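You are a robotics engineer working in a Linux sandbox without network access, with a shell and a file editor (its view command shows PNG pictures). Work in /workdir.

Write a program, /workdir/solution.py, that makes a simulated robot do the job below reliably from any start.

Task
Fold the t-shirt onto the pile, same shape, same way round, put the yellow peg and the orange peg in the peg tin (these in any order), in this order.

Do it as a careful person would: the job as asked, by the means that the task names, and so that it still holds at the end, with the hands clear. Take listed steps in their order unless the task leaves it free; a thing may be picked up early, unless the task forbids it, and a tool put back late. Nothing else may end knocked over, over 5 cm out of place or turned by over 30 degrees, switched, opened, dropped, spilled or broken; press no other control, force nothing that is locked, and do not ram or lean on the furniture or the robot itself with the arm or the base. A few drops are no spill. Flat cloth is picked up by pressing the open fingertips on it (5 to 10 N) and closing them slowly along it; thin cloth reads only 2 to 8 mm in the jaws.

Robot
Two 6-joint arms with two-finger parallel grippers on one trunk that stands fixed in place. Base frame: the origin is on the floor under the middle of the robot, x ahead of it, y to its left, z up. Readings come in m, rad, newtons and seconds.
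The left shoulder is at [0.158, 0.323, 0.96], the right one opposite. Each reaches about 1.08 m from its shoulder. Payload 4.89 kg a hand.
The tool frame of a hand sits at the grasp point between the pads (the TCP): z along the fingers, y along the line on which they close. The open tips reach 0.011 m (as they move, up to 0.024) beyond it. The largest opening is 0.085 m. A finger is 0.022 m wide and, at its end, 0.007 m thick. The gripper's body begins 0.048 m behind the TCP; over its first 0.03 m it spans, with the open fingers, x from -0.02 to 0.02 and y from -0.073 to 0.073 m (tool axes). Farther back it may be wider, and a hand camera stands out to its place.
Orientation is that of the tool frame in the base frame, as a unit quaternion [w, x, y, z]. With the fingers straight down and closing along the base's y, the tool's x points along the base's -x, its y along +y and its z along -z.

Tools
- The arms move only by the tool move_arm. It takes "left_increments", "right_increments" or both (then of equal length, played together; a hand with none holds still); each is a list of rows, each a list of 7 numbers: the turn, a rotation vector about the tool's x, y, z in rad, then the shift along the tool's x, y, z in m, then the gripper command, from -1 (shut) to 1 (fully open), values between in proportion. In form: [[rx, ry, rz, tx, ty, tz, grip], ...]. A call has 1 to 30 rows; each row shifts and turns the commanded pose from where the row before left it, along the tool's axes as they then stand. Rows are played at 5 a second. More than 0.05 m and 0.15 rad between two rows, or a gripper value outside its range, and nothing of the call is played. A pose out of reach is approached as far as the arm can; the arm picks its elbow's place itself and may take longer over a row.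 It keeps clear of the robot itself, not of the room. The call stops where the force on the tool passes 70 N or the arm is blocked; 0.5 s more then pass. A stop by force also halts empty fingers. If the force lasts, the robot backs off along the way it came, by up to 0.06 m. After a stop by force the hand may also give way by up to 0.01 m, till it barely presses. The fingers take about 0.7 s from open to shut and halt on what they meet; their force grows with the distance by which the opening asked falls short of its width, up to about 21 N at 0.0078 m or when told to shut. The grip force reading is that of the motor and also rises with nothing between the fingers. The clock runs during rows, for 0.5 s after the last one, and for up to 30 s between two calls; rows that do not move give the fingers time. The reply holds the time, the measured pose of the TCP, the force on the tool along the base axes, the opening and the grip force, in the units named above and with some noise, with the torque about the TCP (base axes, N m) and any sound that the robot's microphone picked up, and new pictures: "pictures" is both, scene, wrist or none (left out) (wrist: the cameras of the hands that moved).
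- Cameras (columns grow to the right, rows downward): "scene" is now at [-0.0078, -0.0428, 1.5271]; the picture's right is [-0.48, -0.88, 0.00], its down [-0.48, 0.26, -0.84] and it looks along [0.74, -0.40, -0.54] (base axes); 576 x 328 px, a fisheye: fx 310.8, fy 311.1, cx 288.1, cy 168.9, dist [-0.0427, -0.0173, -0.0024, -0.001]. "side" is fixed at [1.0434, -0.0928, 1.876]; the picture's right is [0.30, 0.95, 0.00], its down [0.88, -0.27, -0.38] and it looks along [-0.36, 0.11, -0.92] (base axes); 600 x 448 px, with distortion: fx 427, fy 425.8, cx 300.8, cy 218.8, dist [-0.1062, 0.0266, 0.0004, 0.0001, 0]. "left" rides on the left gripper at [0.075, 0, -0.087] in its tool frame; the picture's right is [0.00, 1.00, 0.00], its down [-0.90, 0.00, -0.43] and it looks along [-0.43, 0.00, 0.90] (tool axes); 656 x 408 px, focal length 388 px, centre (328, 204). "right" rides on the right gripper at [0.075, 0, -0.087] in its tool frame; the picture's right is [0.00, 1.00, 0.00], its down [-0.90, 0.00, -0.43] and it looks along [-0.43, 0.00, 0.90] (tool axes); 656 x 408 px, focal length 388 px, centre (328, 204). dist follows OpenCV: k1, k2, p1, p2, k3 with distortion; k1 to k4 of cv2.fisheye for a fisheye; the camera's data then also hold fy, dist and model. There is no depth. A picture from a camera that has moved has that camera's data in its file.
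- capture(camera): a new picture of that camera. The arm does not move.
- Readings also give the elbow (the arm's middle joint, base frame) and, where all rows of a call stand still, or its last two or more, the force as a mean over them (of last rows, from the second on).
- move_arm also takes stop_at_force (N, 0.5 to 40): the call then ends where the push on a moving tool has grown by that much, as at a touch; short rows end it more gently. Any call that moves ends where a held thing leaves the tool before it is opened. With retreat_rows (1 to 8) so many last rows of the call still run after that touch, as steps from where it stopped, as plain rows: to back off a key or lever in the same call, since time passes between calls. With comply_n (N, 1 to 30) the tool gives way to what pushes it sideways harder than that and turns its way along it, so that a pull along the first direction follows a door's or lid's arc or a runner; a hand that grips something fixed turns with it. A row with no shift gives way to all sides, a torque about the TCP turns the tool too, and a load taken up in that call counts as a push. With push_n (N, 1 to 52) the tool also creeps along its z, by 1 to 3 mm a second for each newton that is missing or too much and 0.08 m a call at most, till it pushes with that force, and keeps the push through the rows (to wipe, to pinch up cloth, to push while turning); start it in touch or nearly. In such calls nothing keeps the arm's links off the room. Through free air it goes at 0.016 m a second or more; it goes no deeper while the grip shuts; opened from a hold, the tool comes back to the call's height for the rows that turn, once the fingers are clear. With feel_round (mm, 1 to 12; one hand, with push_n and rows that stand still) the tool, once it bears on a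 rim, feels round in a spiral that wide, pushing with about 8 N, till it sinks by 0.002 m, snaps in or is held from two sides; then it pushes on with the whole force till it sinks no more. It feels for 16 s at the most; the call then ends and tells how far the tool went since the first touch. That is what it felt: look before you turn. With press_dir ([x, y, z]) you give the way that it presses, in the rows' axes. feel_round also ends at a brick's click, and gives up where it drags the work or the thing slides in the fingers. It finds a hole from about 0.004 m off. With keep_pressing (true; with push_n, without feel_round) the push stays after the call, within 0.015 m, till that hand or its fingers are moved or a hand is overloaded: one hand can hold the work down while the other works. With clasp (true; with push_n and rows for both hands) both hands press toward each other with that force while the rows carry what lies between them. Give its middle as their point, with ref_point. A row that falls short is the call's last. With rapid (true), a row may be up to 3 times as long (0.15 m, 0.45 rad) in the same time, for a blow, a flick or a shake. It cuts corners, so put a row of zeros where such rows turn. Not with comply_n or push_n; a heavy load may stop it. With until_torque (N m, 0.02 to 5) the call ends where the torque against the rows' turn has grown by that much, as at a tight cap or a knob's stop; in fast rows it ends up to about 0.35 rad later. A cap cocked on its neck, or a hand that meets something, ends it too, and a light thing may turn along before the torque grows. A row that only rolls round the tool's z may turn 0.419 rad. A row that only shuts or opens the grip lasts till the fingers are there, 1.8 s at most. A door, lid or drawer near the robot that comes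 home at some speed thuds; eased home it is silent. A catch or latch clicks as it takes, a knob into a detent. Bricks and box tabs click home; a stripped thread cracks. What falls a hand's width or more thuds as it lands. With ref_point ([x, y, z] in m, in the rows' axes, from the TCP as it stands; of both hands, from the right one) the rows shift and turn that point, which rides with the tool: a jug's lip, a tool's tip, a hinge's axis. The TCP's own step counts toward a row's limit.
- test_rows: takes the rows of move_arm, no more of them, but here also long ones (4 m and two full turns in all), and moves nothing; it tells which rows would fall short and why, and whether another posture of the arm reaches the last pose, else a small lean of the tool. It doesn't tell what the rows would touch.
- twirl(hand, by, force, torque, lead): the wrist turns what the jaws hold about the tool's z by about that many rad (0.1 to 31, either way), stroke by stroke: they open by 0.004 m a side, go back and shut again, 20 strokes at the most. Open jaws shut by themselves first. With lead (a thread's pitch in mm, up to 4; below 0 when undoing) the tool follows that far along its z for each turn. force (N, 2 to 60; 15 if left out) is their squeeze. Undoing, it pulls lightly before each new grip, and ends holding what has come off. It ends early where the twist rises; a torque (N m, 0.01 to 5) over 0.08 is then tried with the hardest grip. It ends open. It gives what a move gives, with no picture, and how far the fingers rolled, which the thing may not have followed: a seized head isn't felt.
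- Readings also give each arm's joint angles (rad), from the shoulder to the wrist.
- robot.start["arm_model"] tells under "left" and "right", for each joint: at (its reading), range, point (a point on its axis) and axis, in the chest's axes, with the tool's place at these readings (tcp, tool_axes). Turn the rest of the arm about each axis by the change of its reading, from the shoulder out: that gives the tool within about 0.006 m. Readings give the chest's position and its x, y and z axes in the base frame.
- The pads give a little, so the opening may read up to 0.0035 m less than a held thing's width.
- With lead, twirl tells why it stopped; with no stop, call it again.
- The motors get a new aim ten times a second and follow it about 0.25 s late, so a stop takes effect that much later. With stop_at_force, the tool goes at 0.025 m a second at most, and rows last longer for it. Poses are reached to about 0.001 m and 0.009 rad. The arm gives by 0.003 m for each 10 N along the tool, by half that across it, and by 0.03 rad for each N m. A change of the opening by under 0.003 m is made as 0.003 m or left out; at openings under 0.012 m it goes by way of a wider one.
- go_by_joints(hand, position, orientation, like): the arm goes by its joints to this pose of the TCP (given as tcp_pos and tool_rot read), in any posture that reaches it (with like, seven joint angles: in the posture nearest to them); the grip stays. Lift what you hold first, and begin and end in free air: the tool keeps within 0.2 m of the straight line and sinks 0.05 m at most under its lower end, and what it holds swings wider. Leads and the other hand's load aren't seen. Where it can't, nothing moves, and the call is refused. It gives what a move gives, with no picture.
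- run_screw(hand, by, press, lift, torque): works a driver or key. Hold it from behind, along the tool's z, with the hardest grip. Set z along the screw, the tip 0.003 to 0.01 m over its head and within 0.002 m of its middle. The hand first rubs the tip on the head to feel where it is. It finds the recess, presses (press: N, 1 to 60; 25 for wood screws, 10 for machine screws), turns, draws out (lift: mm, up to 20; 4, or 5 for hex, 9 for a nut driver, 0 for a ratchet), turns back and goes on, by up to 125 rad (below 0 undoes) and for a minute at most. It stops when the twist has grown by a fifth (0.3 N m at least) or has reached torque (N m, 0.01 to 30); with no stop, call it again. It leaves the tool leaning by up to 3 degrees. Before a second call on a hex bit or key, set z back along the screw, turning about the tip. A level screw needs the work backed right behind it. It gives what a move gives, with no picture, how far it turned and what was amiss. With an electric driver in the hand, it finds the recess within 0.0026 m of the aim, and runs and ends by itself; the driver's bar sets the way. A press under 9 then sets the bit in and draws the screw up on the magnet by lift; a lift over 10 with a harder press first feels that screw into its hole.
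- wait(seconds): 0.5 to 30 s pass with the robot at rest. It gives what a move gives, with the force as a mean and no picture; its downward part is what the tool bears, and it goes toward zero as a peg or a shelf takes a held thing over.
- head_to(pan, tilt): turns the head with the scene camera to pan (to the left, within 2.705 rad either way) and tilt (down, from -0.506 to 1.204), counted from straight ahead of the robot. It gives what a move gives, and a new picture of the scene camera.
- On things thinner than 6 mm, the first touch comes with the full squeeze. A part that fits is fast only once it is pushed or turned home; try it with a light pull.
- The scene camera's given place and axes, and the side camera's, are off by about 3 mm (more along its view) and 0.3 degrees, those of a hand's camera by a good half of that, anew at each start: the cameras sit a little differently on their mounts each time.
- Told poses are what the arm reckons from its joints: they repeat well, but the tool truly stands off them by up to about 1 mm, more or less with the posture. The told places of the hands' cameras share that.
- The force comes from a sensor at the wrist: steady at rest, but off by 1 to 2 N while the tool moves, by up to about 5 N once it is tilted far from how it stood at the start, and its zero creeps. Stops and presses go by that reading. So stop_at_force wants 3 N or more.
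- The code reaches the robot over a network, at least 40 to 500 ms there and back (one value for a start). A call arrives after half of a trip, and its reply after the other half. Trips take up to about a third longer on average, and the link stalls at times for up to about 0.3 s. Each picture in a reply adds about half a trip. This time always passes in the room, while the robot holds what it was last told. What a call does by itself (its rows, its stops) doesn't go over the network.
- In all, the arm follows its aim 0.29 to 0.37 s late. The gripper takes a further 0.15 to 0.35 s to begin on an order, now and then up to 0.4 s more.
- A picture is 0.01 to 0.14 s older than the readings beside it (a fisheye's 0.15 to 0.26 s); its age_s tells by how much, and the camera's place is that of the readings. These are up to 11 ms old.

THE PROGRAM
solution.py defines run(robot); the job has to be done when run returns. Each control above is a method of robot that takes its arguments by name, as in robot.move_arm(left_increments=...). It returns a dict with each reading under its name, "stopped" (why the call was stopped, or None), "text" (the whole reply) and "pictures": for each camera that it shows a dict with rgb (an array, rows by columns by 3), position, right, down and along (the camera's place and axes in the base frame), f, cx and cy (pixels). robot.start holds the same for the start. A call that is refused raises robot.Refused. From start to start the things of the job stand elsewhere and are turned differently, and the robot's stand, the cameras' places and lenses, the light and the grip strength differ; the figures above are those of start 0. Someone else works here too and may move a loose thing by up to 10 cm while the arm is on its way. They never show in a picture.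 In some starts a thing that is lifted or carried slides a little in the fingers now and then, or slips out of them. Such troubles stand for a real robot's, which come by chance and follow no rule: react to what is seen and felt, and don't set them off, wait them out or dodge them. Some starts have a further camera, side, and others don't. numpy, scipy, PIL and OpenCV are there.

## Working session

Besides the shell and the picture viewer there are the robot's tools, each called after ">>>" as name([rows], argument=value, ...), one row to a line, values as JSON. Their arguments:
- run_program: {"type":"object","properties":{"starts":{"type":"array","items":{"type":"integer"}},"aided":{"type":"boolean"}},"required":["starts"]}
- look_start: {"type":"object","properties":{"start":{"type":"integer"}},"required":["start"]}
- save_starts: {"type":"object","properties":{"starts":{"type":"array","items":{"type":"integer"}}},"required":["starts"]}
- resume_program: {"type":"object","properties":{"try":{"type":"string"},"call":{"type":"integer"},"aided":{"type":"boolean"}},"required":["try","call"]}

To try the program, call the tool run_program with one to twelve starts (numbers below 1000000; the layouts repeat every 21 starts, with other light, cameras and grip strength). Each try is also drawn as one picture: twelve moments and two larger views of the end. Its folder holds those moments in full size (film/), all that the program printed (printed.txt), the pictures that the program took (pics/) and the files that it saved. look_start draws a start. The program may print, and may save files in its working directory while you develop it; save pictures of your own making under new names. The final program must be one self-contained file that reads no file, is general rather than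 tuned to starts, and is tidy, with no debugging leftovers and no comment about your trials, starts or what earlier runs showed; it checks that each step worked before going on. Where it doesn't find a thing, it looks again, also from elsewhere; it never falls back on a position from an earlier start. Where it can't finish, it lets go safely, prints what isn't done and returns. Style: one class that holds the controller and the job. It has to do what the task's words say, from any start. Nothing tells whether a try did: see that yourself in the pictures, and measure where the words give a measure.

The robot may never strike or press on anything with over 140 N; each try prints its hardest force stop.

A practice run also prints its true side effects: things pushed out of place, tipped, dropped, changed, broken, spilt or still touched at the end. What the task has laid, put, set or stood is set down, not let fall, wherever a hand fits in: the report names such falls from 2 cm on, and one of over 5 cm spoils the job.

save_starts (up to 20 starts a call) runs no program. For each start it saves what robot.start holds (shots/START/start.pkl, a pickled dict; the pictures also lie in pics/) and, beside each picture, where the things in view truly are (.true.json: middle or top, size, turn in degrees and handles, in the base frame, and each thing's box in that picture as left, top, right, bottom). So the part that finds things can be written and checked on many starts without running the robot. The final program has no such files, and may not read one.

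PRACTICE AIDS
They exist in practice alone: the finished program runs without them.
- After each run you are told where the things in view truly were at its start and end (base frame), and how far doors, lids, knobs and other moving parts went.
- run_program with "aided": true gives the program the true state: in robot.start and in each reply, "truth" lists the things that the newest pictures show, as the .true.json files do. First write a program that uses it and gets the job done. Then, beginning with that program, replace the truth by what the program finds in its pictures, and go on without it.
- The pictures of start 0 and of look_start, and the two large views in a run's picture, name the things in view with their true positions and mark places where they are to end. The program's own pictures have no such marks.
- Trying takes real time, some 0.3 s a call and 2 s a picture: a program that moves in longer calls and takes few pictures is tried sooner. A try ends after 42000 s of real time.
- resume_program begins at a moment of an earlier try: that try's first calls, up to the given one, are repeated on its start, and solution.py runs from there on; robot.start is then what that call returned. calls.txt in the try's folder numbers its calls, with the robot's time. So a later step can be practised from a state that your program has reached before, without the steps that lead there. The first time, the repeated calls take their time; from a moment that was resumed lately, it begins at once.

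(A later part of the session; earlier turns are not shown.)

```bash
cd /workdir && cat dev/cloth.py | sed -n 1,310p; cat dev/world.py; cat dev/simrobot.py
```

```text
import numpy as np, cv2, sys
sys.path.insert(0,'/workdir/dev')
from jit import K, al, V, F, I
from scipy.spatial import Delaunay
HW,LEN=0.15,0.43
def mesh(L=0.0125):
    def line(a,b): a,b=np.array(a),np.array(b); n=max(int(round(np.linalg.norm(b-a)/L)),1); return [a+(b-a)*i/n for i in range(n)]
    N,CT,CB,AP,HC=(0.045,0.),(0.22,0.078),(0.183,0.168),(HW,0.158),(HW,LEN)
    uv=[];side=[];tris=[];ids={};neck=[]
    for sd,depth in((1,0.045),(-1,0.014)):
        n=int(round(np.hypot(0.045,depth)*1.1/L)); arc=[np.array([0.045*np.sin(t),depth*np.cos(t)]) for t in np.arange(n)/n*np.pi/2]
        half=[(p,0) for p in arc]+[(p,1) for p in line(N,CT)]+[(p,int(i==0)) for i,p in enumerate(line(CT,CB))]+[(p,1) for p in line(CB,AP)+line(AP,HC)]+[(p,int(i==0)) for i,p in enumerate(line(HC,(0,LEN)))]
        b=half+[(np.array([0,LEN]),0)]+[(p*[-1,1],k) for p,k in half[:0:-1]]
        poly=(np.array([p for p,k in b])*1000).astype(np.float32)
        rng=np.random.default_rng(sd+1)
        g=[np.array([i*L*0.866,(j+0.5*(i%2))*L])+rng.normal(0,0.08*L,2) for i in range(-30,31) for j in range(50)]
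        pts=b+[(p,0) for p in g if cv2.pointPolygonTest(poly,tuple(p*1000),True)>620*L]
        idx=[]
        for p,k in pts:
            key=tuple(np.round(p,5)+0)
            if k and key in ids: idx.append(ids[key]); continue
            if k: ids[key]=len(uv)
            idx.append(len(uv)); uv.append(p); side.append(0 if k else sd)
        Pn=np.array([p for p,k in pts]); idx=np.array(idx)
        for t in Delaunay(Pn).simplices:
            a=Pn[t[1]]-Pn[t[0]];c=Pn[t[2]]-Pn[t[0]];ar=a[0]*c[1]-a[1]*c[0]
            if abs(ar)>0.1*L*L and cv2.pointPolygonTest(poly,tuple(Pn[t].mean(0)*1000),False)>0: tris.append([*idx[t if ar*sd>0 else t[::-1]],sd])
    return np.array(uv),np.array(side),np.array(tris,np.int32)
@K
def broad(x:V,n:int,T:I,nt:int,cen:V,head:I,nxt:I,out:I,R:float,cap:int):
    for i in range(32768): head[i]=-1
    iv=1.0/R
    for t in range(nt):
        c=(x[T[4*t]]+x[T[4*t+1]]+x[T[4*t+2]])*0.3333333
        cen[t]=c
        k=(int(X(c)*iv)&31)+(int(Y(c)*iv)&31)*32+(int(Z(c)*iv)&31)*1024
        nxt[t]=head[k]
        head[k]=t
    m=0
    for i in range(n):
        p=x[i]
        a=int(X(p)*iv)
        b=int(Y(p)*iv)
        e=int(Z(p)*iv)
        for u in range(a-1,a+2):
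            for v in range(b-1,b+2):
                for w in range(e-1,e+2):
                    t=head[(u&31)+(v&31)*32+(w&31)*1024]
                    while t>=0:
                        d=cen[t]-p
                        if dot(d,d)<R*R and T[4*t]!=i and T[4*t+1]!=i and T[4*t+2]!=i and m<cap:
                            out[2*m]=i
                            out[2*m+1]=t
                            m+=1
                        t=nxt[t]
    return m
@K
def narrow(x:V,T:I,nt:int,tn:V,pr:I,np_:int,ci:I,cv:V,R:float,cap:int):
    for t in range(nt):
        a=x[T[4*t]]
        e=x[T[4*t+1]]-a
        f=x[T[4*t+2]]-a
        nn=cross(e,f)
        q=1.0/(dot(nn,nn)+1e-18)
        tn[4*t]=a
        tn[4*t+1]=cross(f,nn)*q
        tn[4*t+2]=cross(nn,e)*q
        tn[4*t+3]=nn*sqrt(q)
    m=0
    for k in range(np_):
        i=pr[2*k]
        t=pr[2*k+1]*4
        d=x[i]-tn[t]
        v=dot(d,tn[t+1])
        w=dot(d,tn[t+2])
        if min(min(v,w),1.0-v-w)<-0.22: continue
        s=dot(d,tn[t+3])
        if abs(s)>R or m>=cap: continue
        u=max(1.0-v-w,0.0)
        v=max(v,0.0)
        w=max(w,0.0)
        q=1.0/(u+v+w)
        u*=q
        v*=q
        w*=q
        r=x[i]-x[T[t]]*u-x[T[t+1]]*v-x[T[t+2]]*w
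        nn=tn[t+3]
        if s<0.0: nn=-nn
        if q<0.999:
            q=sqrt(dot(r,r))+1e-9
            if q>R: continue
            nn=r/q
        ci[4*m]=i
        ci[4*m+1]=T[t]
        ci[4*m+2]=T[t+1]
        ci[4*m+3]=T[t+2]
        cv[3*m]=vec(u,v,w)
        cv[3*m+1]=nn
        cv[3*m+2]=r
        m+=1
    return m
@K
def forces(x:V,v:V,acc:V,n:int,T:I,nt:int,H:I,hp:F,nh:int,drag:float,visc:float,fric:float,yld:float,quad:float,dt:float):
    for i in range(n): acc[i]=vec(0.0,0.0,-9.81)
    for t in range(nt):
        a=T[4*t]
        b=T[4*t+1]
        c=T[4*t+2]
        nn=cross(x[b]-x[a],x[c]-x[a])
        nn=nn/sqrt(dot(nn,nn)+1e-18)
        s=dot(v[a]+v[b]+v[c],nn)*0.3333
        f=nn*(s*abs(s)*drag)
        acc[a]-=f
        acc[b]-=f
        acc[c]-=f
    for k in range(nh):
        a=H[4*k]
        b=H[4*k+1]
        c=H[4*k+2]
        d=H[4*k+3]
        e=x[b]-x[a]
        p=x[c]-x[a]
        r=x[d]-x[a]
        n1=cross(e,p)
        n2=cross(r,e)
        q1=1.0/(dot(n1,n1)+1e-10)
        q2=1.0/(dot(n2,n2)+1e-10)
        l2=dot(e,e)
        l=sqrt(l2)
        q=sqrt(q1*q2)
        cs=dot(n1,n2)*q
        sn=dot(cross(n2,n1),e)*q/l
        h=sqrt(max(0.5-0.5*cs,0.0))
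        th=2.0*h*(1.0+h*h*(0.14+0.43*h*h))
        if sn<0.0: th=-th
        g1=n1*(q1*l)
        g2=n2*(q2*l)
        t1=dot(p,e)/l2
        t2=dot(r,e)/l2
        rate=dot(g1,v[c]-v[a]*(1.0-t1)-v[b]*t1)+dot(g2,v[d]-v[a]*(1.0-t2)-v[b]*t2)
        z=min(max(hp[2*k+1]+rate*dt,-yld),yld)
        hp[2*k+1]=z
        mo=hp[2*k]*(th*(1.0-quad)+sn*quad+rate*visc+z*fric)
        g1*=mo
        g2*=mo
        acc[c]-=g1
        acc[d]-=g2
        acc[a]+=g1*(1.0-t1)+g2*(1.0-t2)
        acc[b]+=g1*t1+g2*t2
@K
def steps(x:V,v:V,xp:V,acc:V,an:V,n:int,E:I,el:F,ne:int,ci:I,cv:V,nc:int,ai:I,av:V,na:int,bi:I,bv:V,nb:int,ns:int,dt:float,h:float,mu:float,ks:float,kc:float,damp:float):
    for s in range(ns):
        for i in range(n):
            xp[i]=x[i]
            x[i]+=(v[i]*damp+acc[i]*dt)*dt
        for k in range(na):
            a=ai[4*k]
            b=ai[4*k+1]
            c=ai[4*k+2]
            w=av[4*k]
            av[4*k+1]+=av[4*k+2]*dt
            r=av[4*k+1]-x[a]*X(w)-x[b]*Y(w)-x[c]*Z(w)
            if ai[4*k+3]==1: r=av[4*k+3]*max(dot(r,av[4*k+3]),0.0)
            r=r*(0.25/dot(w,w))
            x[a]+=r*X(w)
            x[b]+=r*Y(w)
            x[c]+=r*Z(w)
        for k in range(ne):
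            a=E[2*k]
            b=E[2*k+1]
            d=x[b]-x[a]
            q=1.0-el[k]/sqrt(dot(d,d))
            q=max(q,0.0)*ks+min(q,0.0)*kc+min(q+0.15,0.0)*0.2
            d*=q
            x[a]+=d
            x[b]-=d
        for k in range(nc):
            i=ci[4*k]
            a=ci[4*k+1]
            b=ci[4*k+2]
            c=ci[4*k+3]
            w=cv[3*k]
            r=x[i]-x[a]*X(w)-x[b]*Y(w)-x[c]*Z(w)
            nn=cv[3*k+1]
            q=(h-dot(r,nn))*0.4
            if q>0.0:
                d=cv[3*k+2]-r
                d-=nn*dot(d,nn)
                f=min(mu*q/sqrt(dot(d,d)+1e-20),0.4)
                d=nn*q+d*f
                if f<0.4: cv[3*k+2]=r+d*2.5
                d=d/(1.0+dot(w,w))
                x[i]+=d
                x[a]-=d*X(w)
                x[b]-=d*Y(w)
                x[c]-=d*Z(w)
            else: cv[3*k+2]=r
        for k in range(nb):
            i=bi[2*k]
            nn=bv[4*k]
            bv[4*k+1]+=bv[4*k+2]*dt
            w=bv[4*k+3]
            q=min(dot(bv[4*k+1]-x[i],nn),Y(w))
            j=bi[2*k+1]
            an[j]+=bv[4*k+2]*dt
            if q>0.0:
                d=an[j]-x[i]
                d-=nn*dot(d,nn)
                x[i]+=nn*q+d*min(X(w)*q/sqrt(dot(d,d)+1e-20),1.0)
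            an[j]=x[i]
        for i in range(n): v[i]=(x[i]-xp[i])/dt
@K
def boxes(x:V,n:int,B:V,nbx:int,skip:I,bi:I,bv:V,an:V,R:float):
    m=0
    for b in range(nbx):
        o=B[8*b]
        hs=B[8*b+4]
        w=B[8*b+7]
        for i in range(n):
            d=x[i]-o
            l=vec(dot(d,B[8*b+1]),dot(d,B[8*b+2]),dot(d,B[8*b+3]))
            e=l-min(max(l,-hs),hs)
            q=dot(e,e)
            if q>(R+Z(w))*(R+Z(w)) or (b>=2 and skip[i]==1): continue
            if q<1e-14:
                g=hs-abs(l)
                if X(g)<Y(g) and X(g)<Z(g): e=vec(X(l),0.0,0.0)
                elif Y(g)<Z(g): e=vec(0.0,Y(l),0.0)
                else: e=vec(0.0,0.0,Z(l))
                e=e/sqrt(dot(e,e)+1e-20)
                q=-min(min(X(g),Y(g)),Z(g))
            else:
                q=sqrt(q)
                e=e/q
            nn=B[8*b+1]*X(e)+B[8*b+2]*Y(e)+B[8*b+3]*Z(e)
            bv[4*m]=nn
            bv[4*m+1]=x[i]+nn*(Z(w)-q)
            bv[4*m+2]=B[8*b+5]+cross(B[8*b+6],d)
            bv[4*m+3]=w
            bi[2*m]=i
            bi[2*m+1]=m
            an[m]=x[i]
            m+=1
    return m
@K
def raster(p:V,T:I,nt:int,col:V,W:int,Hh:int,zb:F,out:V,ids:I):
    for t in range(nt):
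        a=p[T[4*t]]
        b=p[T[4*t+1]]
        c=p[T[4*t+2]]
        ar=Z(cross(b-a,c-a))
        if abs(ar)<1e-9 or min(min(Z(a),Z(b)),Z(c))<0.01: continue
        lo=max(min(min(a,b),c),0.0)
        hi=min(max(max(a,b),c),vec(W-1,Hh-1,0.0))
        for y in range(int(Y(lo)),int(Y(hi))+1):
            for x in range(int(X(lo)),int(X(hi))+1):
                q=vec(x,y,0.0)
                u=Z(cross(b-q,c-q))/ar
                v=Z(cross(c-q,a-q))/ar
                w=1.0-u-v
                if min(min(u,v),w)>=0.0:
                    z=Z(a*u+b*v+c*w)
                    if z<zb[y*W+x]:
                        zb[y*W+x]=z
                        out[y*W+x]=col[T[4*t]]*u+col[T[4*t+1]]*v+col[T[4*t+2]]*w
                        ids[y*W+x]=t
class Cloth:
    def __init__(s,ell=0.010,mu=0.8,mut=0.6,h=0.002,drag=0.3,fric=0.5,quad=0.,seam=0.0,ks=0.4,kc=0.005,L=0.0125):
        s.uv,s.side,s.T=mesh(L); s.n=n=len(s.uv); s.par=dict(mu=mu,mut=mut,h=h,drag=drag,fric=fric,quad=quad,ks=ks,kc=kc); s.L=L
        ed={}
        for t in s.T:
            for k in range(3): ed.setdefault((min(t[k],t[(k+1)%3]),max(t[k],t[(k+1)%3])),[]).append((t[k],t[(k+1)%3],t[(k+2)%3],t[3]))
        E=np.array(list(ed),np.int32); s.E=np.ascontiguousarray(E[np.random.default_rng(0).permutation(len(E))]); s.el=np.linalg.norm(s.uv[s.E[:,0]]-s.uv[s.E[:,1]],axis=1)
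        ar=lambda a,b,c:abs(np.linalg.det([s.uv[b]-s.uv[a],s.uv[c]-s.uv[a]]))/2
        s.area=sum(ar(*t[:3]) for t in s.T); H=[];hp=[]
        for v in ed.values():
            if len(v)<2 or v[0][3]!=v[1][3] and not seam: continue
            a,b,c,_=v[0]; d=v[1][2]; H.append((a,b,c,d))
            hp.append((9.81*ell**3*n/s.area*np.sum((s.uv[a]-s.uv[b])**2)/(ar(a,b,c)+ar(a,b,d))*(1 if v[0][3]==v[1][3] else seam),0))
        s.H=np.array(H,np.int32); s.hp=np.array(hp); s.x,s.v,s.xp,s.acc=(al((n,4)) for _ in range(4)); nt=len(s.T)
        s.cen=al((nt,4)); s.tn=al((4*nt,4)); s.head=np.zeros(32768,np.int32); s.nxt=np.zeros(nt,np.int32); s.pr=np.zeros(2*500000,np.int32)
        s.ci=np.zeros(4*80000,np.int32); s.cv=al((3*80000,4)); s.bi=np.zeros(2*10*n,np.int32); s.bv=al((40*n,4)); s.an=al((10*n,4)); s.skip=np.zeros(n,np.int32); s.xb=None; s.k=0
    def find(s,u,v,side=0): return int(np.argmin(np.linalg.norm(s.uv-[u,v],axis=1)+(s.side*side<0)))
    def flat(s,xy,a,up,z=0.7413):
        """collar top at xy, collar pointing along a; up=1: front up"""
        f=np.array([np.cos(a),np.sin(a)]); l=np.array([-f[1],f[0]])
        s.x[:,:2]=xy-s.uv[:,1:]*f+s.uv[:,:1]*l*up; s.x[:,2]=z+s.par['h']*(0.5+0.5*s.side*up); s.v[:]=0; s.xb=None
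    def step(s,B,ai,av,dt=0.002,ns=8):
        p=s.par; nt=len(s.T); R=p['h']+0.002
        if s.xb is None or s.k%16==0 or s.k%2==0 and np.abs(s.x-s.xb).max()>0.006:
            s.np=broad(s.x,s.n,s.T,nt,s.cen,s.head,s.nxt,s.pr,s.L*0.72+0.006,500000); s.xb=s.x.copy()
        s.k+=1
        s.nc=narrow(s.x,s.T,nt,s.tn,s.pr,s.np,s.ci,s.cv,R,80000); nb=boxes(s.x,s.n,B,len(B)//8,s.skip,s.bi,s.bv,s.an,0.004)
        for _ in range(2):
            forces(s.x,s.v,s.acc,s.n,s.T,nt,s.H,s.hp,len(s.H),p['drag']*0.6/0.15/6,0.001,p['fric'],0.15,p['quad'],dt/2)
            steps(s.x,s.v,s.xp,s.acc,s.an,s.n,s.E,s.el,len(s.E),s.ci,s.cv,s.nc,ai,av,len(ai),s.bi,s.bv,nb,ns//2,dt/ns,p['h'],p['mu'],p['ks'],p['kc'],1-0.5*dt/ns)
    def draw(s,proj,W,Hh,look):
        x=s.x[:,:3]; T=s.T; fn=np.cross(x[T[:,1]]-x[T[:,0]],x[T[:,2]]-x[T[:,0]]); fn/=np.linalg.norm(fn,axis=1,keepdims=True)+1e-12
        vn=np.zeros((s.n,3)); f2=fn*np.sign(fn@-np.array(look))[:,None]
        for k in range(3): np.add.at(vn,T[:,k],f2)
        vn/=np.linalg.norm(vn,axis=1,keepdims=True)+1e-12
        li=-np.array(look)+[0.35,0.45,0.3]; li/=np.linalg.norm(li); col=al((s.n,4)); col[:,:2]=s.uv; col[:,2]=0.35+0.65*np.clip(vn@li,0,1)
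        p=al((s.n,4)); p[:,:3]=proj(x); zb=np.full(W*Hh,1e3); out=al((W*Hh,4)); ids=np.full(W*Hh,-1,np.int32)
        raster(p,T,len(T),col,W,Hh,zb,out,ids); out=out.reshape(Hh,W,4); ids=ids.reshape(Hh,W); zb=zb.reshape(Hh,W)
        front=T[ids,3]>0; im=np.where(front[...,None],[235,180,110.],[190,170,140.]); u,v=out[...,0],out[...,1]
        im[front&(np.hypot(u,v-0.15)<0.02)]=(60,200,240); im[np.hypot(u/0.058,v/np.where(front,0.058,0.027))<1]=(200,90,160); im[v>LEN-0.01]=(120,190,130); im[(abs(u)>HW+0.003)]*=[0.9,0.9,1.25]
        im=im*out[...,2:3]; z=np.where(ids>=0,zb,zb[ids>=0].max()+0.01 if (ids>=0).any() else 1); im*=np.clip(1-60*np.maximum(z-cv2.GaussianBlur(z,(0,0),2.5),0),0.5,1)[...,None]
        return np.clip(im,0,255).astype(np.uint8),ids>=0,zb,ids
import sys,json,glob,pickle; sys.path[:0]=['/workdir/src','/workdir/dev']
from simrobot import *; from sheet import sheet
import main as M
EDGE={**dict.fromkeys((1,2,10,12,14,18,19,20),.6),**dict.fromkeys((7,8,11,16),.65),**dict.fromkeys((0,3,4,5,6,15,17),.7),13:.75}
PILEY={0:-.62,1:-.56,2:-.59,3:-.43,4:-.47,5:-.48,6:-.55,7:-.55,8:-.56,10:-.46,11:-.48,12:-.46,13:-.48,14:-.42,15:-.58,16:-.6,17:-.4,18:-.5,19:-.6,20:-.61}
u=lambda a:np.exp(1j*a); CO=np.array([1+1j,-1+1j,-1-1j,1-1j]); box=lambda c,a,l,w:c+(CO.real*l+1j*CO.imag*w)/2*u(a)
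WOOD=np.array([150,120,80.]); col=lambda a,b,l=0:WOOD*np.exp(np.array([a,0,b])+l)
class World(Sim):
    def __init__(s,n,pa=0,cloth=True,**k):
        s.d=pickle.load(open(f'/workdir/shots/{n}/start.pkl','rb')); e=s.edge0=EDGE[n]; super().__init__(edge=e,pile=(e+0.22,PILEY[n],np.radians(pa)),**k)
        T={}
        for f in glob.glob(f'/workdir/shots/{n}/pics/*.true.json'):
            for t in json.load(open(f))['things']: T[t['name']]=t
        g=lambda k:[complex(*T[k].get('centre',T[k].get('top'))[:2]),np.radians(T[k].get('yaw',0))]
        s.o={'tin':g('peg tin'),'yellow':g('yellow peg'),'orange':g('orange peg')}; s.heap=g('sky blue t-shirt')[0]; s.ends=(s.heap.imag-0.61,s.heap.imag+0.79); s.held={}; s.cloth=False; s.pan=0; s.pics=[]; s.tc=0; s.c.flat((3,3),0,1)
    @property
    def start(s): return {**s.d,**s.rep()}
    def tick(s):
        if s.cloth:
            near=min(np.linalg.norm(s.c.x[:,:3]-H.p,axis=1).min() for H in s.h.values())<0.07 or np.abs(s.c.v).max()>0.01; s.tc+=0.02*near
            super().tick()
        else:
            s.t+=0.02
            for H in s.h.values(): H.p=H.p+(H.cp-H.p)*0.2; H.p1=H.p.copy(); H.R=H.R1=H.cR; H.w+=np.clip(H.cw-H.w,-.003,.003)
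        for h,H in s.h.items():
            R=H.R.as_matrix(); tip=H.p+ext(H.w)*R[:,2]; z=tip[2]-ZT; c=complex(*tip[:2]); y=complex(*R[:2,1]); ya=np.angle(y)
            if h in s.held:
                k,dp,da=s.held[h]; s.o[k]=[c+dp*u(ya),ya+da]
                if H.cw>0.02: del s.held[h]
            elif H.cw<H.w+1e-4 and H.cw<0.016 and H.w<0.02 and z<0.03:
                for k,(p,a) in s.o.items():
                    l=(c-p)/u(a)
                    if (abs(max(abs(l.real)-.07,abs(l.imag)-.045))<.012) if k=='tin' else abs(l.real)<.03 and abs(l.imag)<.018: s.held[h]=(k,(p-c)/u(ya),a-ya if k=='tin' else np.pi/2)
            if z<0.02 and H.w>0.05:
                for _ in range(30):
                    pc=complex(*s.pile[:2]); moved=0
                    for g in(1,-1):
                        f=c+g*y*(H.w/2+0.0035); l=(f-pc)/u(s.pile[2]); dx,dy=0.1255-abs(l.real),0.1055-abs(l.imag)
                        if min(dx,dy)>1e-4:
                            n=-np.sign(l.real) if dx<dy else -1j*np.sign(l.imag); d=min(dx,dy)*n
                            key=(h,g); an=getattr(s,'an',{}); s.an=an; an.setdefault(key,l); tg=((l-an[key])/n).imag; tg=np.clip(tg,-0.5*abs(d),0.5*abs(d)); d=(d+1j*n*tg)*0.3
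                            m=(np.conj(l)*d).imag/0.1**2; q=d*u(s.pile[2]); s.pile[0]+=q.real; s.pile[1]+=q.imag; s.pile[2]+=m; moved=1
                            if s.cloth and s.c.x[:,2].min()>ZT+0.02:
                                x=s.c.x[:,0]+1j*s.c.x[:,1]; x=(x-pc)*u(m)+pc+q; s.c.x[:,0]=x.real; s.c.x[:,1]=x.imag
                            pc=complex(*s.pile[:2])
                    if not moved: break
                s.an={(h,g):(c+g*y*(H.w/2+0.0035)-pc)/u(s.pile[2]) for g in(1,-1)}
    def rep(s):
        r=super().rep()
        for h in s.held: r[h+'_opening']=0.0029 if s.held[h][0]=='tin' else 0.0156
        return r
    def move_arm(s,**k):
        for h in HANDS:
            for r in k.get(h+'_increments',[]):
                f=3 if k.get('rapid') else 1; assert np.linalg.norm(r[:3])<=0.15*f and np.linalg.norm(r[3:6])<=0.05*f,r
        r=super().move_arm(**k)
        if k.get('stop_at_force'):
            for h in HANDS:
                H=s.h[h]; tip=H.p+ext(H.w)*H.R.as_matrix()[:,2]; d=s.support(tip)-tip[2]
                if h+'_increments' in k and d>0:
                    for p in(H.p,H.p1,H.cp): p[2]+=d
                    r=s.rep(); r['stopped']='force'
        return r
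    def head_to(s,pan,tilt): s.pan,s.tilt=pan,tilt; s.t+=1; return s.capture('scene')
    def capture(s,camera):
        if camera=='scene':
            c=dict(s.d['pictures']['scene']); p,t=s.pan,s.tilt; c['along']=np.array([np.cos(p)*np.cos(t),np.sin(p)*np.cos(t),-np.sin(t)]); c['right']=np.array([np.sin(p),-np.cos(p),0]); c['down']=np.cross(c['along'],c['right']); W,Hh=576,328
        else:
            H=s.h[camera]; R=H.R.as_matrix(); c=dict(position=H.p+R@[0.075,0,-0.087],right=R[:,1],down=R@[-0.903,0,-0.43],along=R@[-0.43,0,0.903],f=388,cx=328,cy=204); W,Hh=656,408
        from cam import ray
        d=ray(c,np.dstack(np.meshgrid(np.arange(W),np.arange(Hh)))).reshape(Hh,W,3); P=c['position']+d*((ZT-c['position'][2])/np.minimum(d[...,2:],-1e-3))
        on=(P[...,0]>s.edge0-(0.016 if camera=='scene' else 0))&(P[...,0]<s.edge0+0.75)&(P[...,1]>s.ends[0])&(P[...,1]<s.ends[1]); im=np.where(on[...,None],WOOD,col(0.4,0.15,-0.8)).astype(np.uint8)
        pj=lambda p:np.stack(M.LaundryRobot.project(c,p),-1)
        def prism(q,z0,z1,cl):
            p=np.array([[v.real,v.imag,ZT+z] for v in q for z in(z0,z1)])
            if ((p-c['position'])@c['along']).min()>0.03: cv2.fillConvexPoly(im,cv2.convexHull((pj(p)*16).astype(np.int32)),cl.tolist(),cv2.LINE_AA,4)
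        pc=complex(*s.pile[:2]); prism(box(pc,s.pile[2],.229,.189),0,.021,col(-.22,.38)); prism(box(pc,s.pile[2],.229,.189),.021,.042,col(.45,.28,-.5)); prism(box(pc+.108*u(s.pile[2]),s.pile[2],.015,.08),.042,.042,WOOD)
        prism(box(*s.o['tin'],.14,.09),.02,.04,col(-.62,0,-.2)); prism(box(*s.o['yellow'],.074,.017),0,.016,col(0,-.6)); prism(box(*s.o['orange'],.074,.017),0,.016,col(.35,-.35,-.3))
        if s.heap is not None: prism(s.heap+np.array([0.14j,-0.09+0.05j,-0.07-0.08j,0.08-0.11j,0.08+0.06j]),0,0.01,col(-.55,.57))
        if s.cloth:
            ci,m,z,ids=s.c.draw(lambda x:np.c_[pj(x),(x-c['position'])@c['along']],W,Hh,c['along']); sh=ci.max(2,keepdims=True)/235.*0.5+0.55
            sun=(ci[...,2]>1.5*ci[...,0].astype(float))&(ci[...,1]>1.5*ci[...,0].astype(float)); im=np.where(m[...,None],np.where(sun[...,None],col(0,-.5),col(-.55,.57))*sh,im).clip(0,255).astype(np.uint8)
        c['rgb']=im; c.pop('tints',None); r=s.rep(); r['pictures']={camera:c}; s.pics.append(im[...,::-1]); return r
import numpy as np, cv2, pickle, time, sys
sys.path.insert(0,'/workdir/dev')
from cloth import *
from scipy.spatial.transform import Rotation as Rot
HANDS=('left','right'); ZT=0.74
def ext(w): return 0.024-(0.0572-np.sqrt(0.0572**2-(max(w/2-0.005,0))**2))
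class Hand:
    def __init__(s,p,R): s.cp,s.cR,s.cw=np.array(p,float),R,0.085; s.p,s.R,s.w=s.cp.copy(),R,0.085; s.p1=s.p.copy(); s.R1=R; s.att=[]; s.mode=None; s.gap=0; s.lift=0; s.cool=0; s.dw=0
class Sim:
    class Refused(Exception): pass
    def __init__(s,edge=0.6,pile=(0.85,-0.45,0),**k):
        s.c=Cloth(**k); s.edge=edge; s.pile=list(pile); s.t=0; R=Rot.from_quat([0,1,0,0]); s.h={'left':Hand((0.55,0.3,1.05),R),'right':Hand((0.55,-0.3,1.05),R)}; s.shots=[]; s.prev=None; s.film=None
    @property
    def start(s): return s.rep()
    def support(s,p):
        d=p[:2]-s.pile[:2]; a=s.pile[2]; l=np.array([d[0]*np.cos(a)+d[1]*np.sin(a),-d[0]*np.sin(a)+d[1]*np.cos(a)])
        return ZT+0.042 if abs(l[0])<0.1145 and abs(l[1])<0.0945 else ZT if p[0]>s.edge else 0
    def under(s,p,top):
        x=s.c.x; T=s.c.T; a,b,c=(x[T[:,k],:2]-p[:2] for k in range(3)); cr=lambda a,b:a[:,0]*b[:,1]-a[:,1]*b[:,0]
        w=np.c_[cr(b,c),cr(c,a),cr(a,b)]; w/=w.sum(1,keepdims=True)+1e-18; k=np.where(w.min(1)>=0)[0]; z=(x[T[k,:3],2]*w[k]).sum(1); o=np.argsort(z)
        return [(T[k[i],:3],w[k[i]]) for i in o if z[i]<top]
    def grip(s,H):
        R=H.R.as_matrix(); tip=H.p+ext(H.w)*R[:,2]; sup=s.support(tip); hh=s.c.par['h']; x=s.c.x[:,:3]; H.cool-=0.02
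        low=tip[2]-0.011*abs(R[2,0])-(H.w/2+0.007)*abs(R[2,1])
        if H.mode is None and H.cool<0 and low<sup+0.035 and H.w>0.02:
            n=max(len(s.under(tip+R[:,1]*g*(H.w/2+0.004),sup+0.07)) for g in(1,-1)); H.lift=max(sup+n*hh+0.003-low,0) if n else 0
            if H.cw<H.w-0.002 and low<sup+0.004+0.0015*n:
                H.mode='closing'; H.att=[]; H.sup=sup; nl=[]
                for g in(1,-1):
                    m=0
                    for dx in(-0.007,0.007):
                        q=tip+R[:,1]*g*(H.w/2+0.0035)+R[:,0]*dx; hits=s.under(q,sup+0.07); m=max(m,len(hits))
                        for i,(t,w) in enumerate(hits): H.att.append([t,w,g,dx,sup+(i+0.5)*hh])
                    nl.append(m)
                l=(x-tip)@R; e=(x[s.c.E[:,0]]+x[s.c.E[:,1]])/2; l=np.r_[l,(e-tip)@R]; ii=np.r_[np.c_[np.arange(s.c.n),np.arange(s.c.n)],s.c.E]
                d=np.r_[x,e]-tip; fx=np.cross(R[:,1],[0,0,1])
                H.mid=ii[(abs(d@fx)<0.011)&(abs(l[:,1])<H.w/2)&(d[:,2]<0.07)]; H.gap=max(sum(nl),2)*hh*0.9 if len(H.mid) else 0; H.nl=nl
                s.c.skip[:]=0
        elif H.mode!='closing': H.lift*=0.8
        if H.mode=='closing':
            if H.w<=H.gap+0.0005:
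                l=(x-tip)@R; k=np.unique(H.mid[H.mid[:,0]==H.mid[:,1]]); k=k[abs(l[k,0])<0.016]
                k=np.union1d(k,[t[np.argmax(w)] for t,w,*_ in H.att if l[t[np.argmax(w)],2]<-0.003]).astype(int)
                H.mode='held' if len(k) else None; H.k=k; H.loc=(x[k]-H.p)@R; H.att=[]; H.w0=H.w
        if H.mode and H.cw>H.gap+0.004 and H.cw>H.w+0.001: H.mode=None; H.gap=0; H.cool=0.8; H.att=[]
    def tick(s):
        """20 ms"""
        c=s.c; rows=[]; B=np.zeros((8,8,4)); hh=c.par['h']; x=c.x[:,:3]; c.skip[:]=0
        def box(k,o,R,hs,mu,r,cap=0.01): B[k,0,:3]=o; B[k,1:4,:3]=R.T; B[k,4,:3]=hs; B[k,7,:3]=mu,cap,r
        box(0,(s.edge+0.5,0,ZT-0.025),np.eye(3),(0.495,1,0.02),c.par['mut'],0.005+hh/2)
        box(1,(*s.pile[:2],ZT+0.011),Rot.from_rotvec([0,0,s.pile[2]]).as_matrix(),(0.1085,0.0885,0.025),0.7,0.006+hh/2)
        for j,H in enumerate(s.h.values()):
            p0,R0,w0=H.p.copy(),H.R,H.w
            H.p1+=(H.cp-H.p1)*0.18; H.p+=(H.p1-H.p)*0.18; H.R1=H.R1*Rot.from_rotvec((H.R1.inv()*H.cR).as_rotvec()*0.18); H.R=H.R*Rot.from_rotvec((H.R.inv()*H.R1).as_rotvec()*0.18)
            H.w=max(H.w+np.clip((H.cw-H.w)*0.1,-0.0024,0.0024),H.gap)
            s.grip(H); R=H.R.as_matrix(); Ro=R0.as_matrix(); tip=H.p+ext(H.w)*R[:,2]; tip0=p0+ext(w0)*Ro[:,2]
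            up=np.array([0,0,H.lift])
            for g in(0,1): box(2+3*j+g,tip0+up+Ro[:,1]*(1-2*g)*(w0/2+0.005)-Ro[:,2]*0.032,Ro,(0.009,0.001,0.028),0.6,0.005,0.0001)
            box(4+3*j,p0+up-Ro[:,2]*0.13,Ro,(0.025,0.04,0.07),0.4,0.01,0.0001)
            if H.mode is None and (H.cool>-0.5 or tip[2]>tip0[2]+1e-4): B[2+3*j:4+3*j,0,2]+=5
            for k in range(2+3*j,5+3*j): B[k,5,:3]=(tip-tip0)/0.02; B[k,6,:3]=(H.R*R0.inv()).as_rotvec()/0.02; B[k,5,:3]+=np.cross(B[k,6,:3],B[k,0,:3]-tip0)
            if H.mode: c.skip[np.linalg.norm(x-tip+R[:,2]*0.008,axis=1)<(0.022+H.w/2)]=1
            if H.mode=='closing':
                for t,w,g,dx,z in H.att:
                    a,b=[q+M[:,1]*g*(ww/2+0.0035)+M[:,0]*dx for q,M,ww in((tip0,Ro,w0),(tip,R,H.w))]; a[2]=b[2]=z+max(tip[2]-H.sup-0.008,0)
                    cur=w@x[t]; a=cur+np.clip(a-cur,-0.002,0.002); b=a+np.clip(b-a,-0.003,0.003)
                    rows.append(((*t,0),w,a,(b-a)/0.02,(0,0,0)))
                for a,b in H.mid:
                    y=((x[a]+x[b])/2-tip)@R[:,1]; g=1 if y>0 else -1
                    rows.append(((a,b,b,1),(0.5,0.5,0) if a!=b else (1,0,0),tip0+Ro[:,1]*g*w0/2,(tip-tip0+R[:,1]*g*(H.w-w0)/2)/0.02,-g*R[:,1]))
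                k=np.unique(H.mid); c.v[k,2]+=0.3*(x[k,2]<H.sup+0.012)
            if H.mode=='held':
                a=p0+H.loc@Ro.T; b=H.p+H.loc@R.T
                for i,k in enumerate(H.k): rows.append(((k,k,k,0),(1,0,0),a[i],(b[i]-a[i])/0.02,(0,0,0)))
        ai=np.array([r[0] for r in rows],np.int32).reshape(-1,4); av=al((max(len(rows),1),4,4))
        if rows: av[:,:,:3]=[r[1:] for r in rows]
        Bf=al((64,4)); Bf[:]=B.reshape(64,4); s.t+=0.02
        if not rows and np.abs(c.v).max()<0.004 and all(np.linalg.norm(x-H.p,axis=1).min()>0.07 for H in s.h.values()) and c.k>20: return
        for _ in range(10): c.step(Bf,ai,av); Bf[::8]+=Bf[5::8]*0.002
    def run(s,T):
        for _ in range(int(round(T/0.02))): s.tick()
    def rep(s):
        c=s.c; x=c.x[:,:3]; r={'time_s':s.t,'stopped':None,'text':'taken','pictures':{}}
        for h,H in s.h.items():
            q=H.R.as_quat(); r|={h+'_tcp_pos':H.p.tolist(),h+'_tool_rot':[q[3],*q[:3]],h+'_ft_force':[0,0,0],h+'_opening':round(H.w*(0.45 if H.mode else 1),4),h+'_grasp_force':0}
        f=lambda u,v,sd=0:np.round(x[c.find(u,v,sd)],3).tolist()
        r['truth']=[dict(name='sky',own_corners=[f(HW,LEN),f(-HW,LEN),f(-0.22,0.078),f(0.22,0.078)],neck=f(0,0,-1),top_z=round(x[:,2].max(),3))]
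        return r
    def move_arm(s,**k):
        rows={h:k[h+'_increments'] for h in HANDS if k.get(h+'_increments')}
        for i in range(len(next(iter(rows.values())))):
            st={h:(s.h[h].cp.copy(),s.h[h].cR,s.h[h].cw) for h in rows}
            for j in range(1,11):
                for h in rows:
                    r=np.array(rows[h][i]); p,R,w=st[h]; H=s.h[h]; H.cp=p+R.apply(r[3:6])*j/10; H.cR=R*Rot.from_rotvec(r[:3]*j/10); H.cw=w+((r[6]+1)*0.0425-w)*j/10
                s.tick()
        s.run(0.7); return s.rep()
    def wait(s,seconds): s.run(seconds); return s.rep()
    def head_to(s,**k): return s.rep()
    def capture(s,camera): r=s.rep(); r['pictures'][camera]=None; return r
    def shot(s,tag='',kind='top',c=None,size=0.52,n=360):
        x=s.c.x[:,:3]; c=(x.min(0)+x.max(0))/2 if c is None else np.array(c); k=n/size
        A={'top':[[0,-1,0],[-1,0,0],[0,0,-1]],'front':[[0,-1,0],[-0.45,0,-0.893],[0.893,0,-0.45]],'side':[[1,0,0],[0,-0.3,-0.954],[0,0.954,-0.3]],'below':[[0,1,0],[-1,0,0],[0,0,1]]}[kind]; A=np.array(A,float)
        pj=lambda p:(np.asarray(p)-c)@A.T*[k,k,1]+[n/2,n/2,2]; pt=lambda p:tuple(int(v) for v in pj(p)[:2])
        im,m,z,_=s.c.draw(pj,n,n,A[2]); bg=np.full((n,n,3),40,np.uint8)
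        cv2.fillPoly(bg,[np.array([pt(p) for p in((s.edge,-1,ZT),(s.edge,1,ZT),(2,1,ZT),(2,-1,ZT))])],(70,100,125))
        a=s.pile[2]; f=np.array([np.cos(a),np.sin(a),0]); l=np.array([-f[1],f[0],0]); pl=np.array([pt(np.array([*s.pile[:2],ZT+0.042])+i*0.1145*f+j*0.0945*l) for i,j in((1,1),(1,-1),(-1,-1),(-1,1))]); cv2.fillPoly(bg,[pl],(50,50,150))
        im=np.where(m[...,None],im,bg)
        if kind=='top':
            cv2.polylines(im,[pl],True,(50,50,220),1)
            for u in np.arange(0.4,1.3,0.05):
                for v in np.arange(-0.7,0.5,0.05): cv2.circle(im,pt((u,v,ZT)),0,(255,255,255))
                if round(u*20)%2==0: cv2.putText(im,f'{u:.1f}',(0,pt((u,0,ZT))[1]+4),0,0.35,(255,255,255))
        for H in s.h.values():
            R=H.R.as_matrix(); tip=H.p+ext(H.w)*R[:,2]
            for g in(1,-1): q=tip+R[:,1]*g*(H.w/2+0.003); cv2.line(im,pt(q),pt(q-R[:,2]*0.06),(0,0,0) if not H.mode else (0,140,0),2)
        cv2.putText(im,f'{tag} z{x[:,2].max()-ZT:.3f}',(25,12),0,0.42,(0,255,0)); s.shots.append(im); return im
    def save(s,f): pickle.dump((s.c.x.copy(),s.c.v.copy(),s.c.hp.copy(),s.h,s.t,s.pile),open(f,'wb'))
    def load(s,f): x,v,hp,s.h,s.t,s.pile=pickle.load(open(f,'rb')); s.c.x[:]=x; s.c.v[:]=v; s.c.hp[:,1]=hp[:,1]; s.c.xb=None
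```

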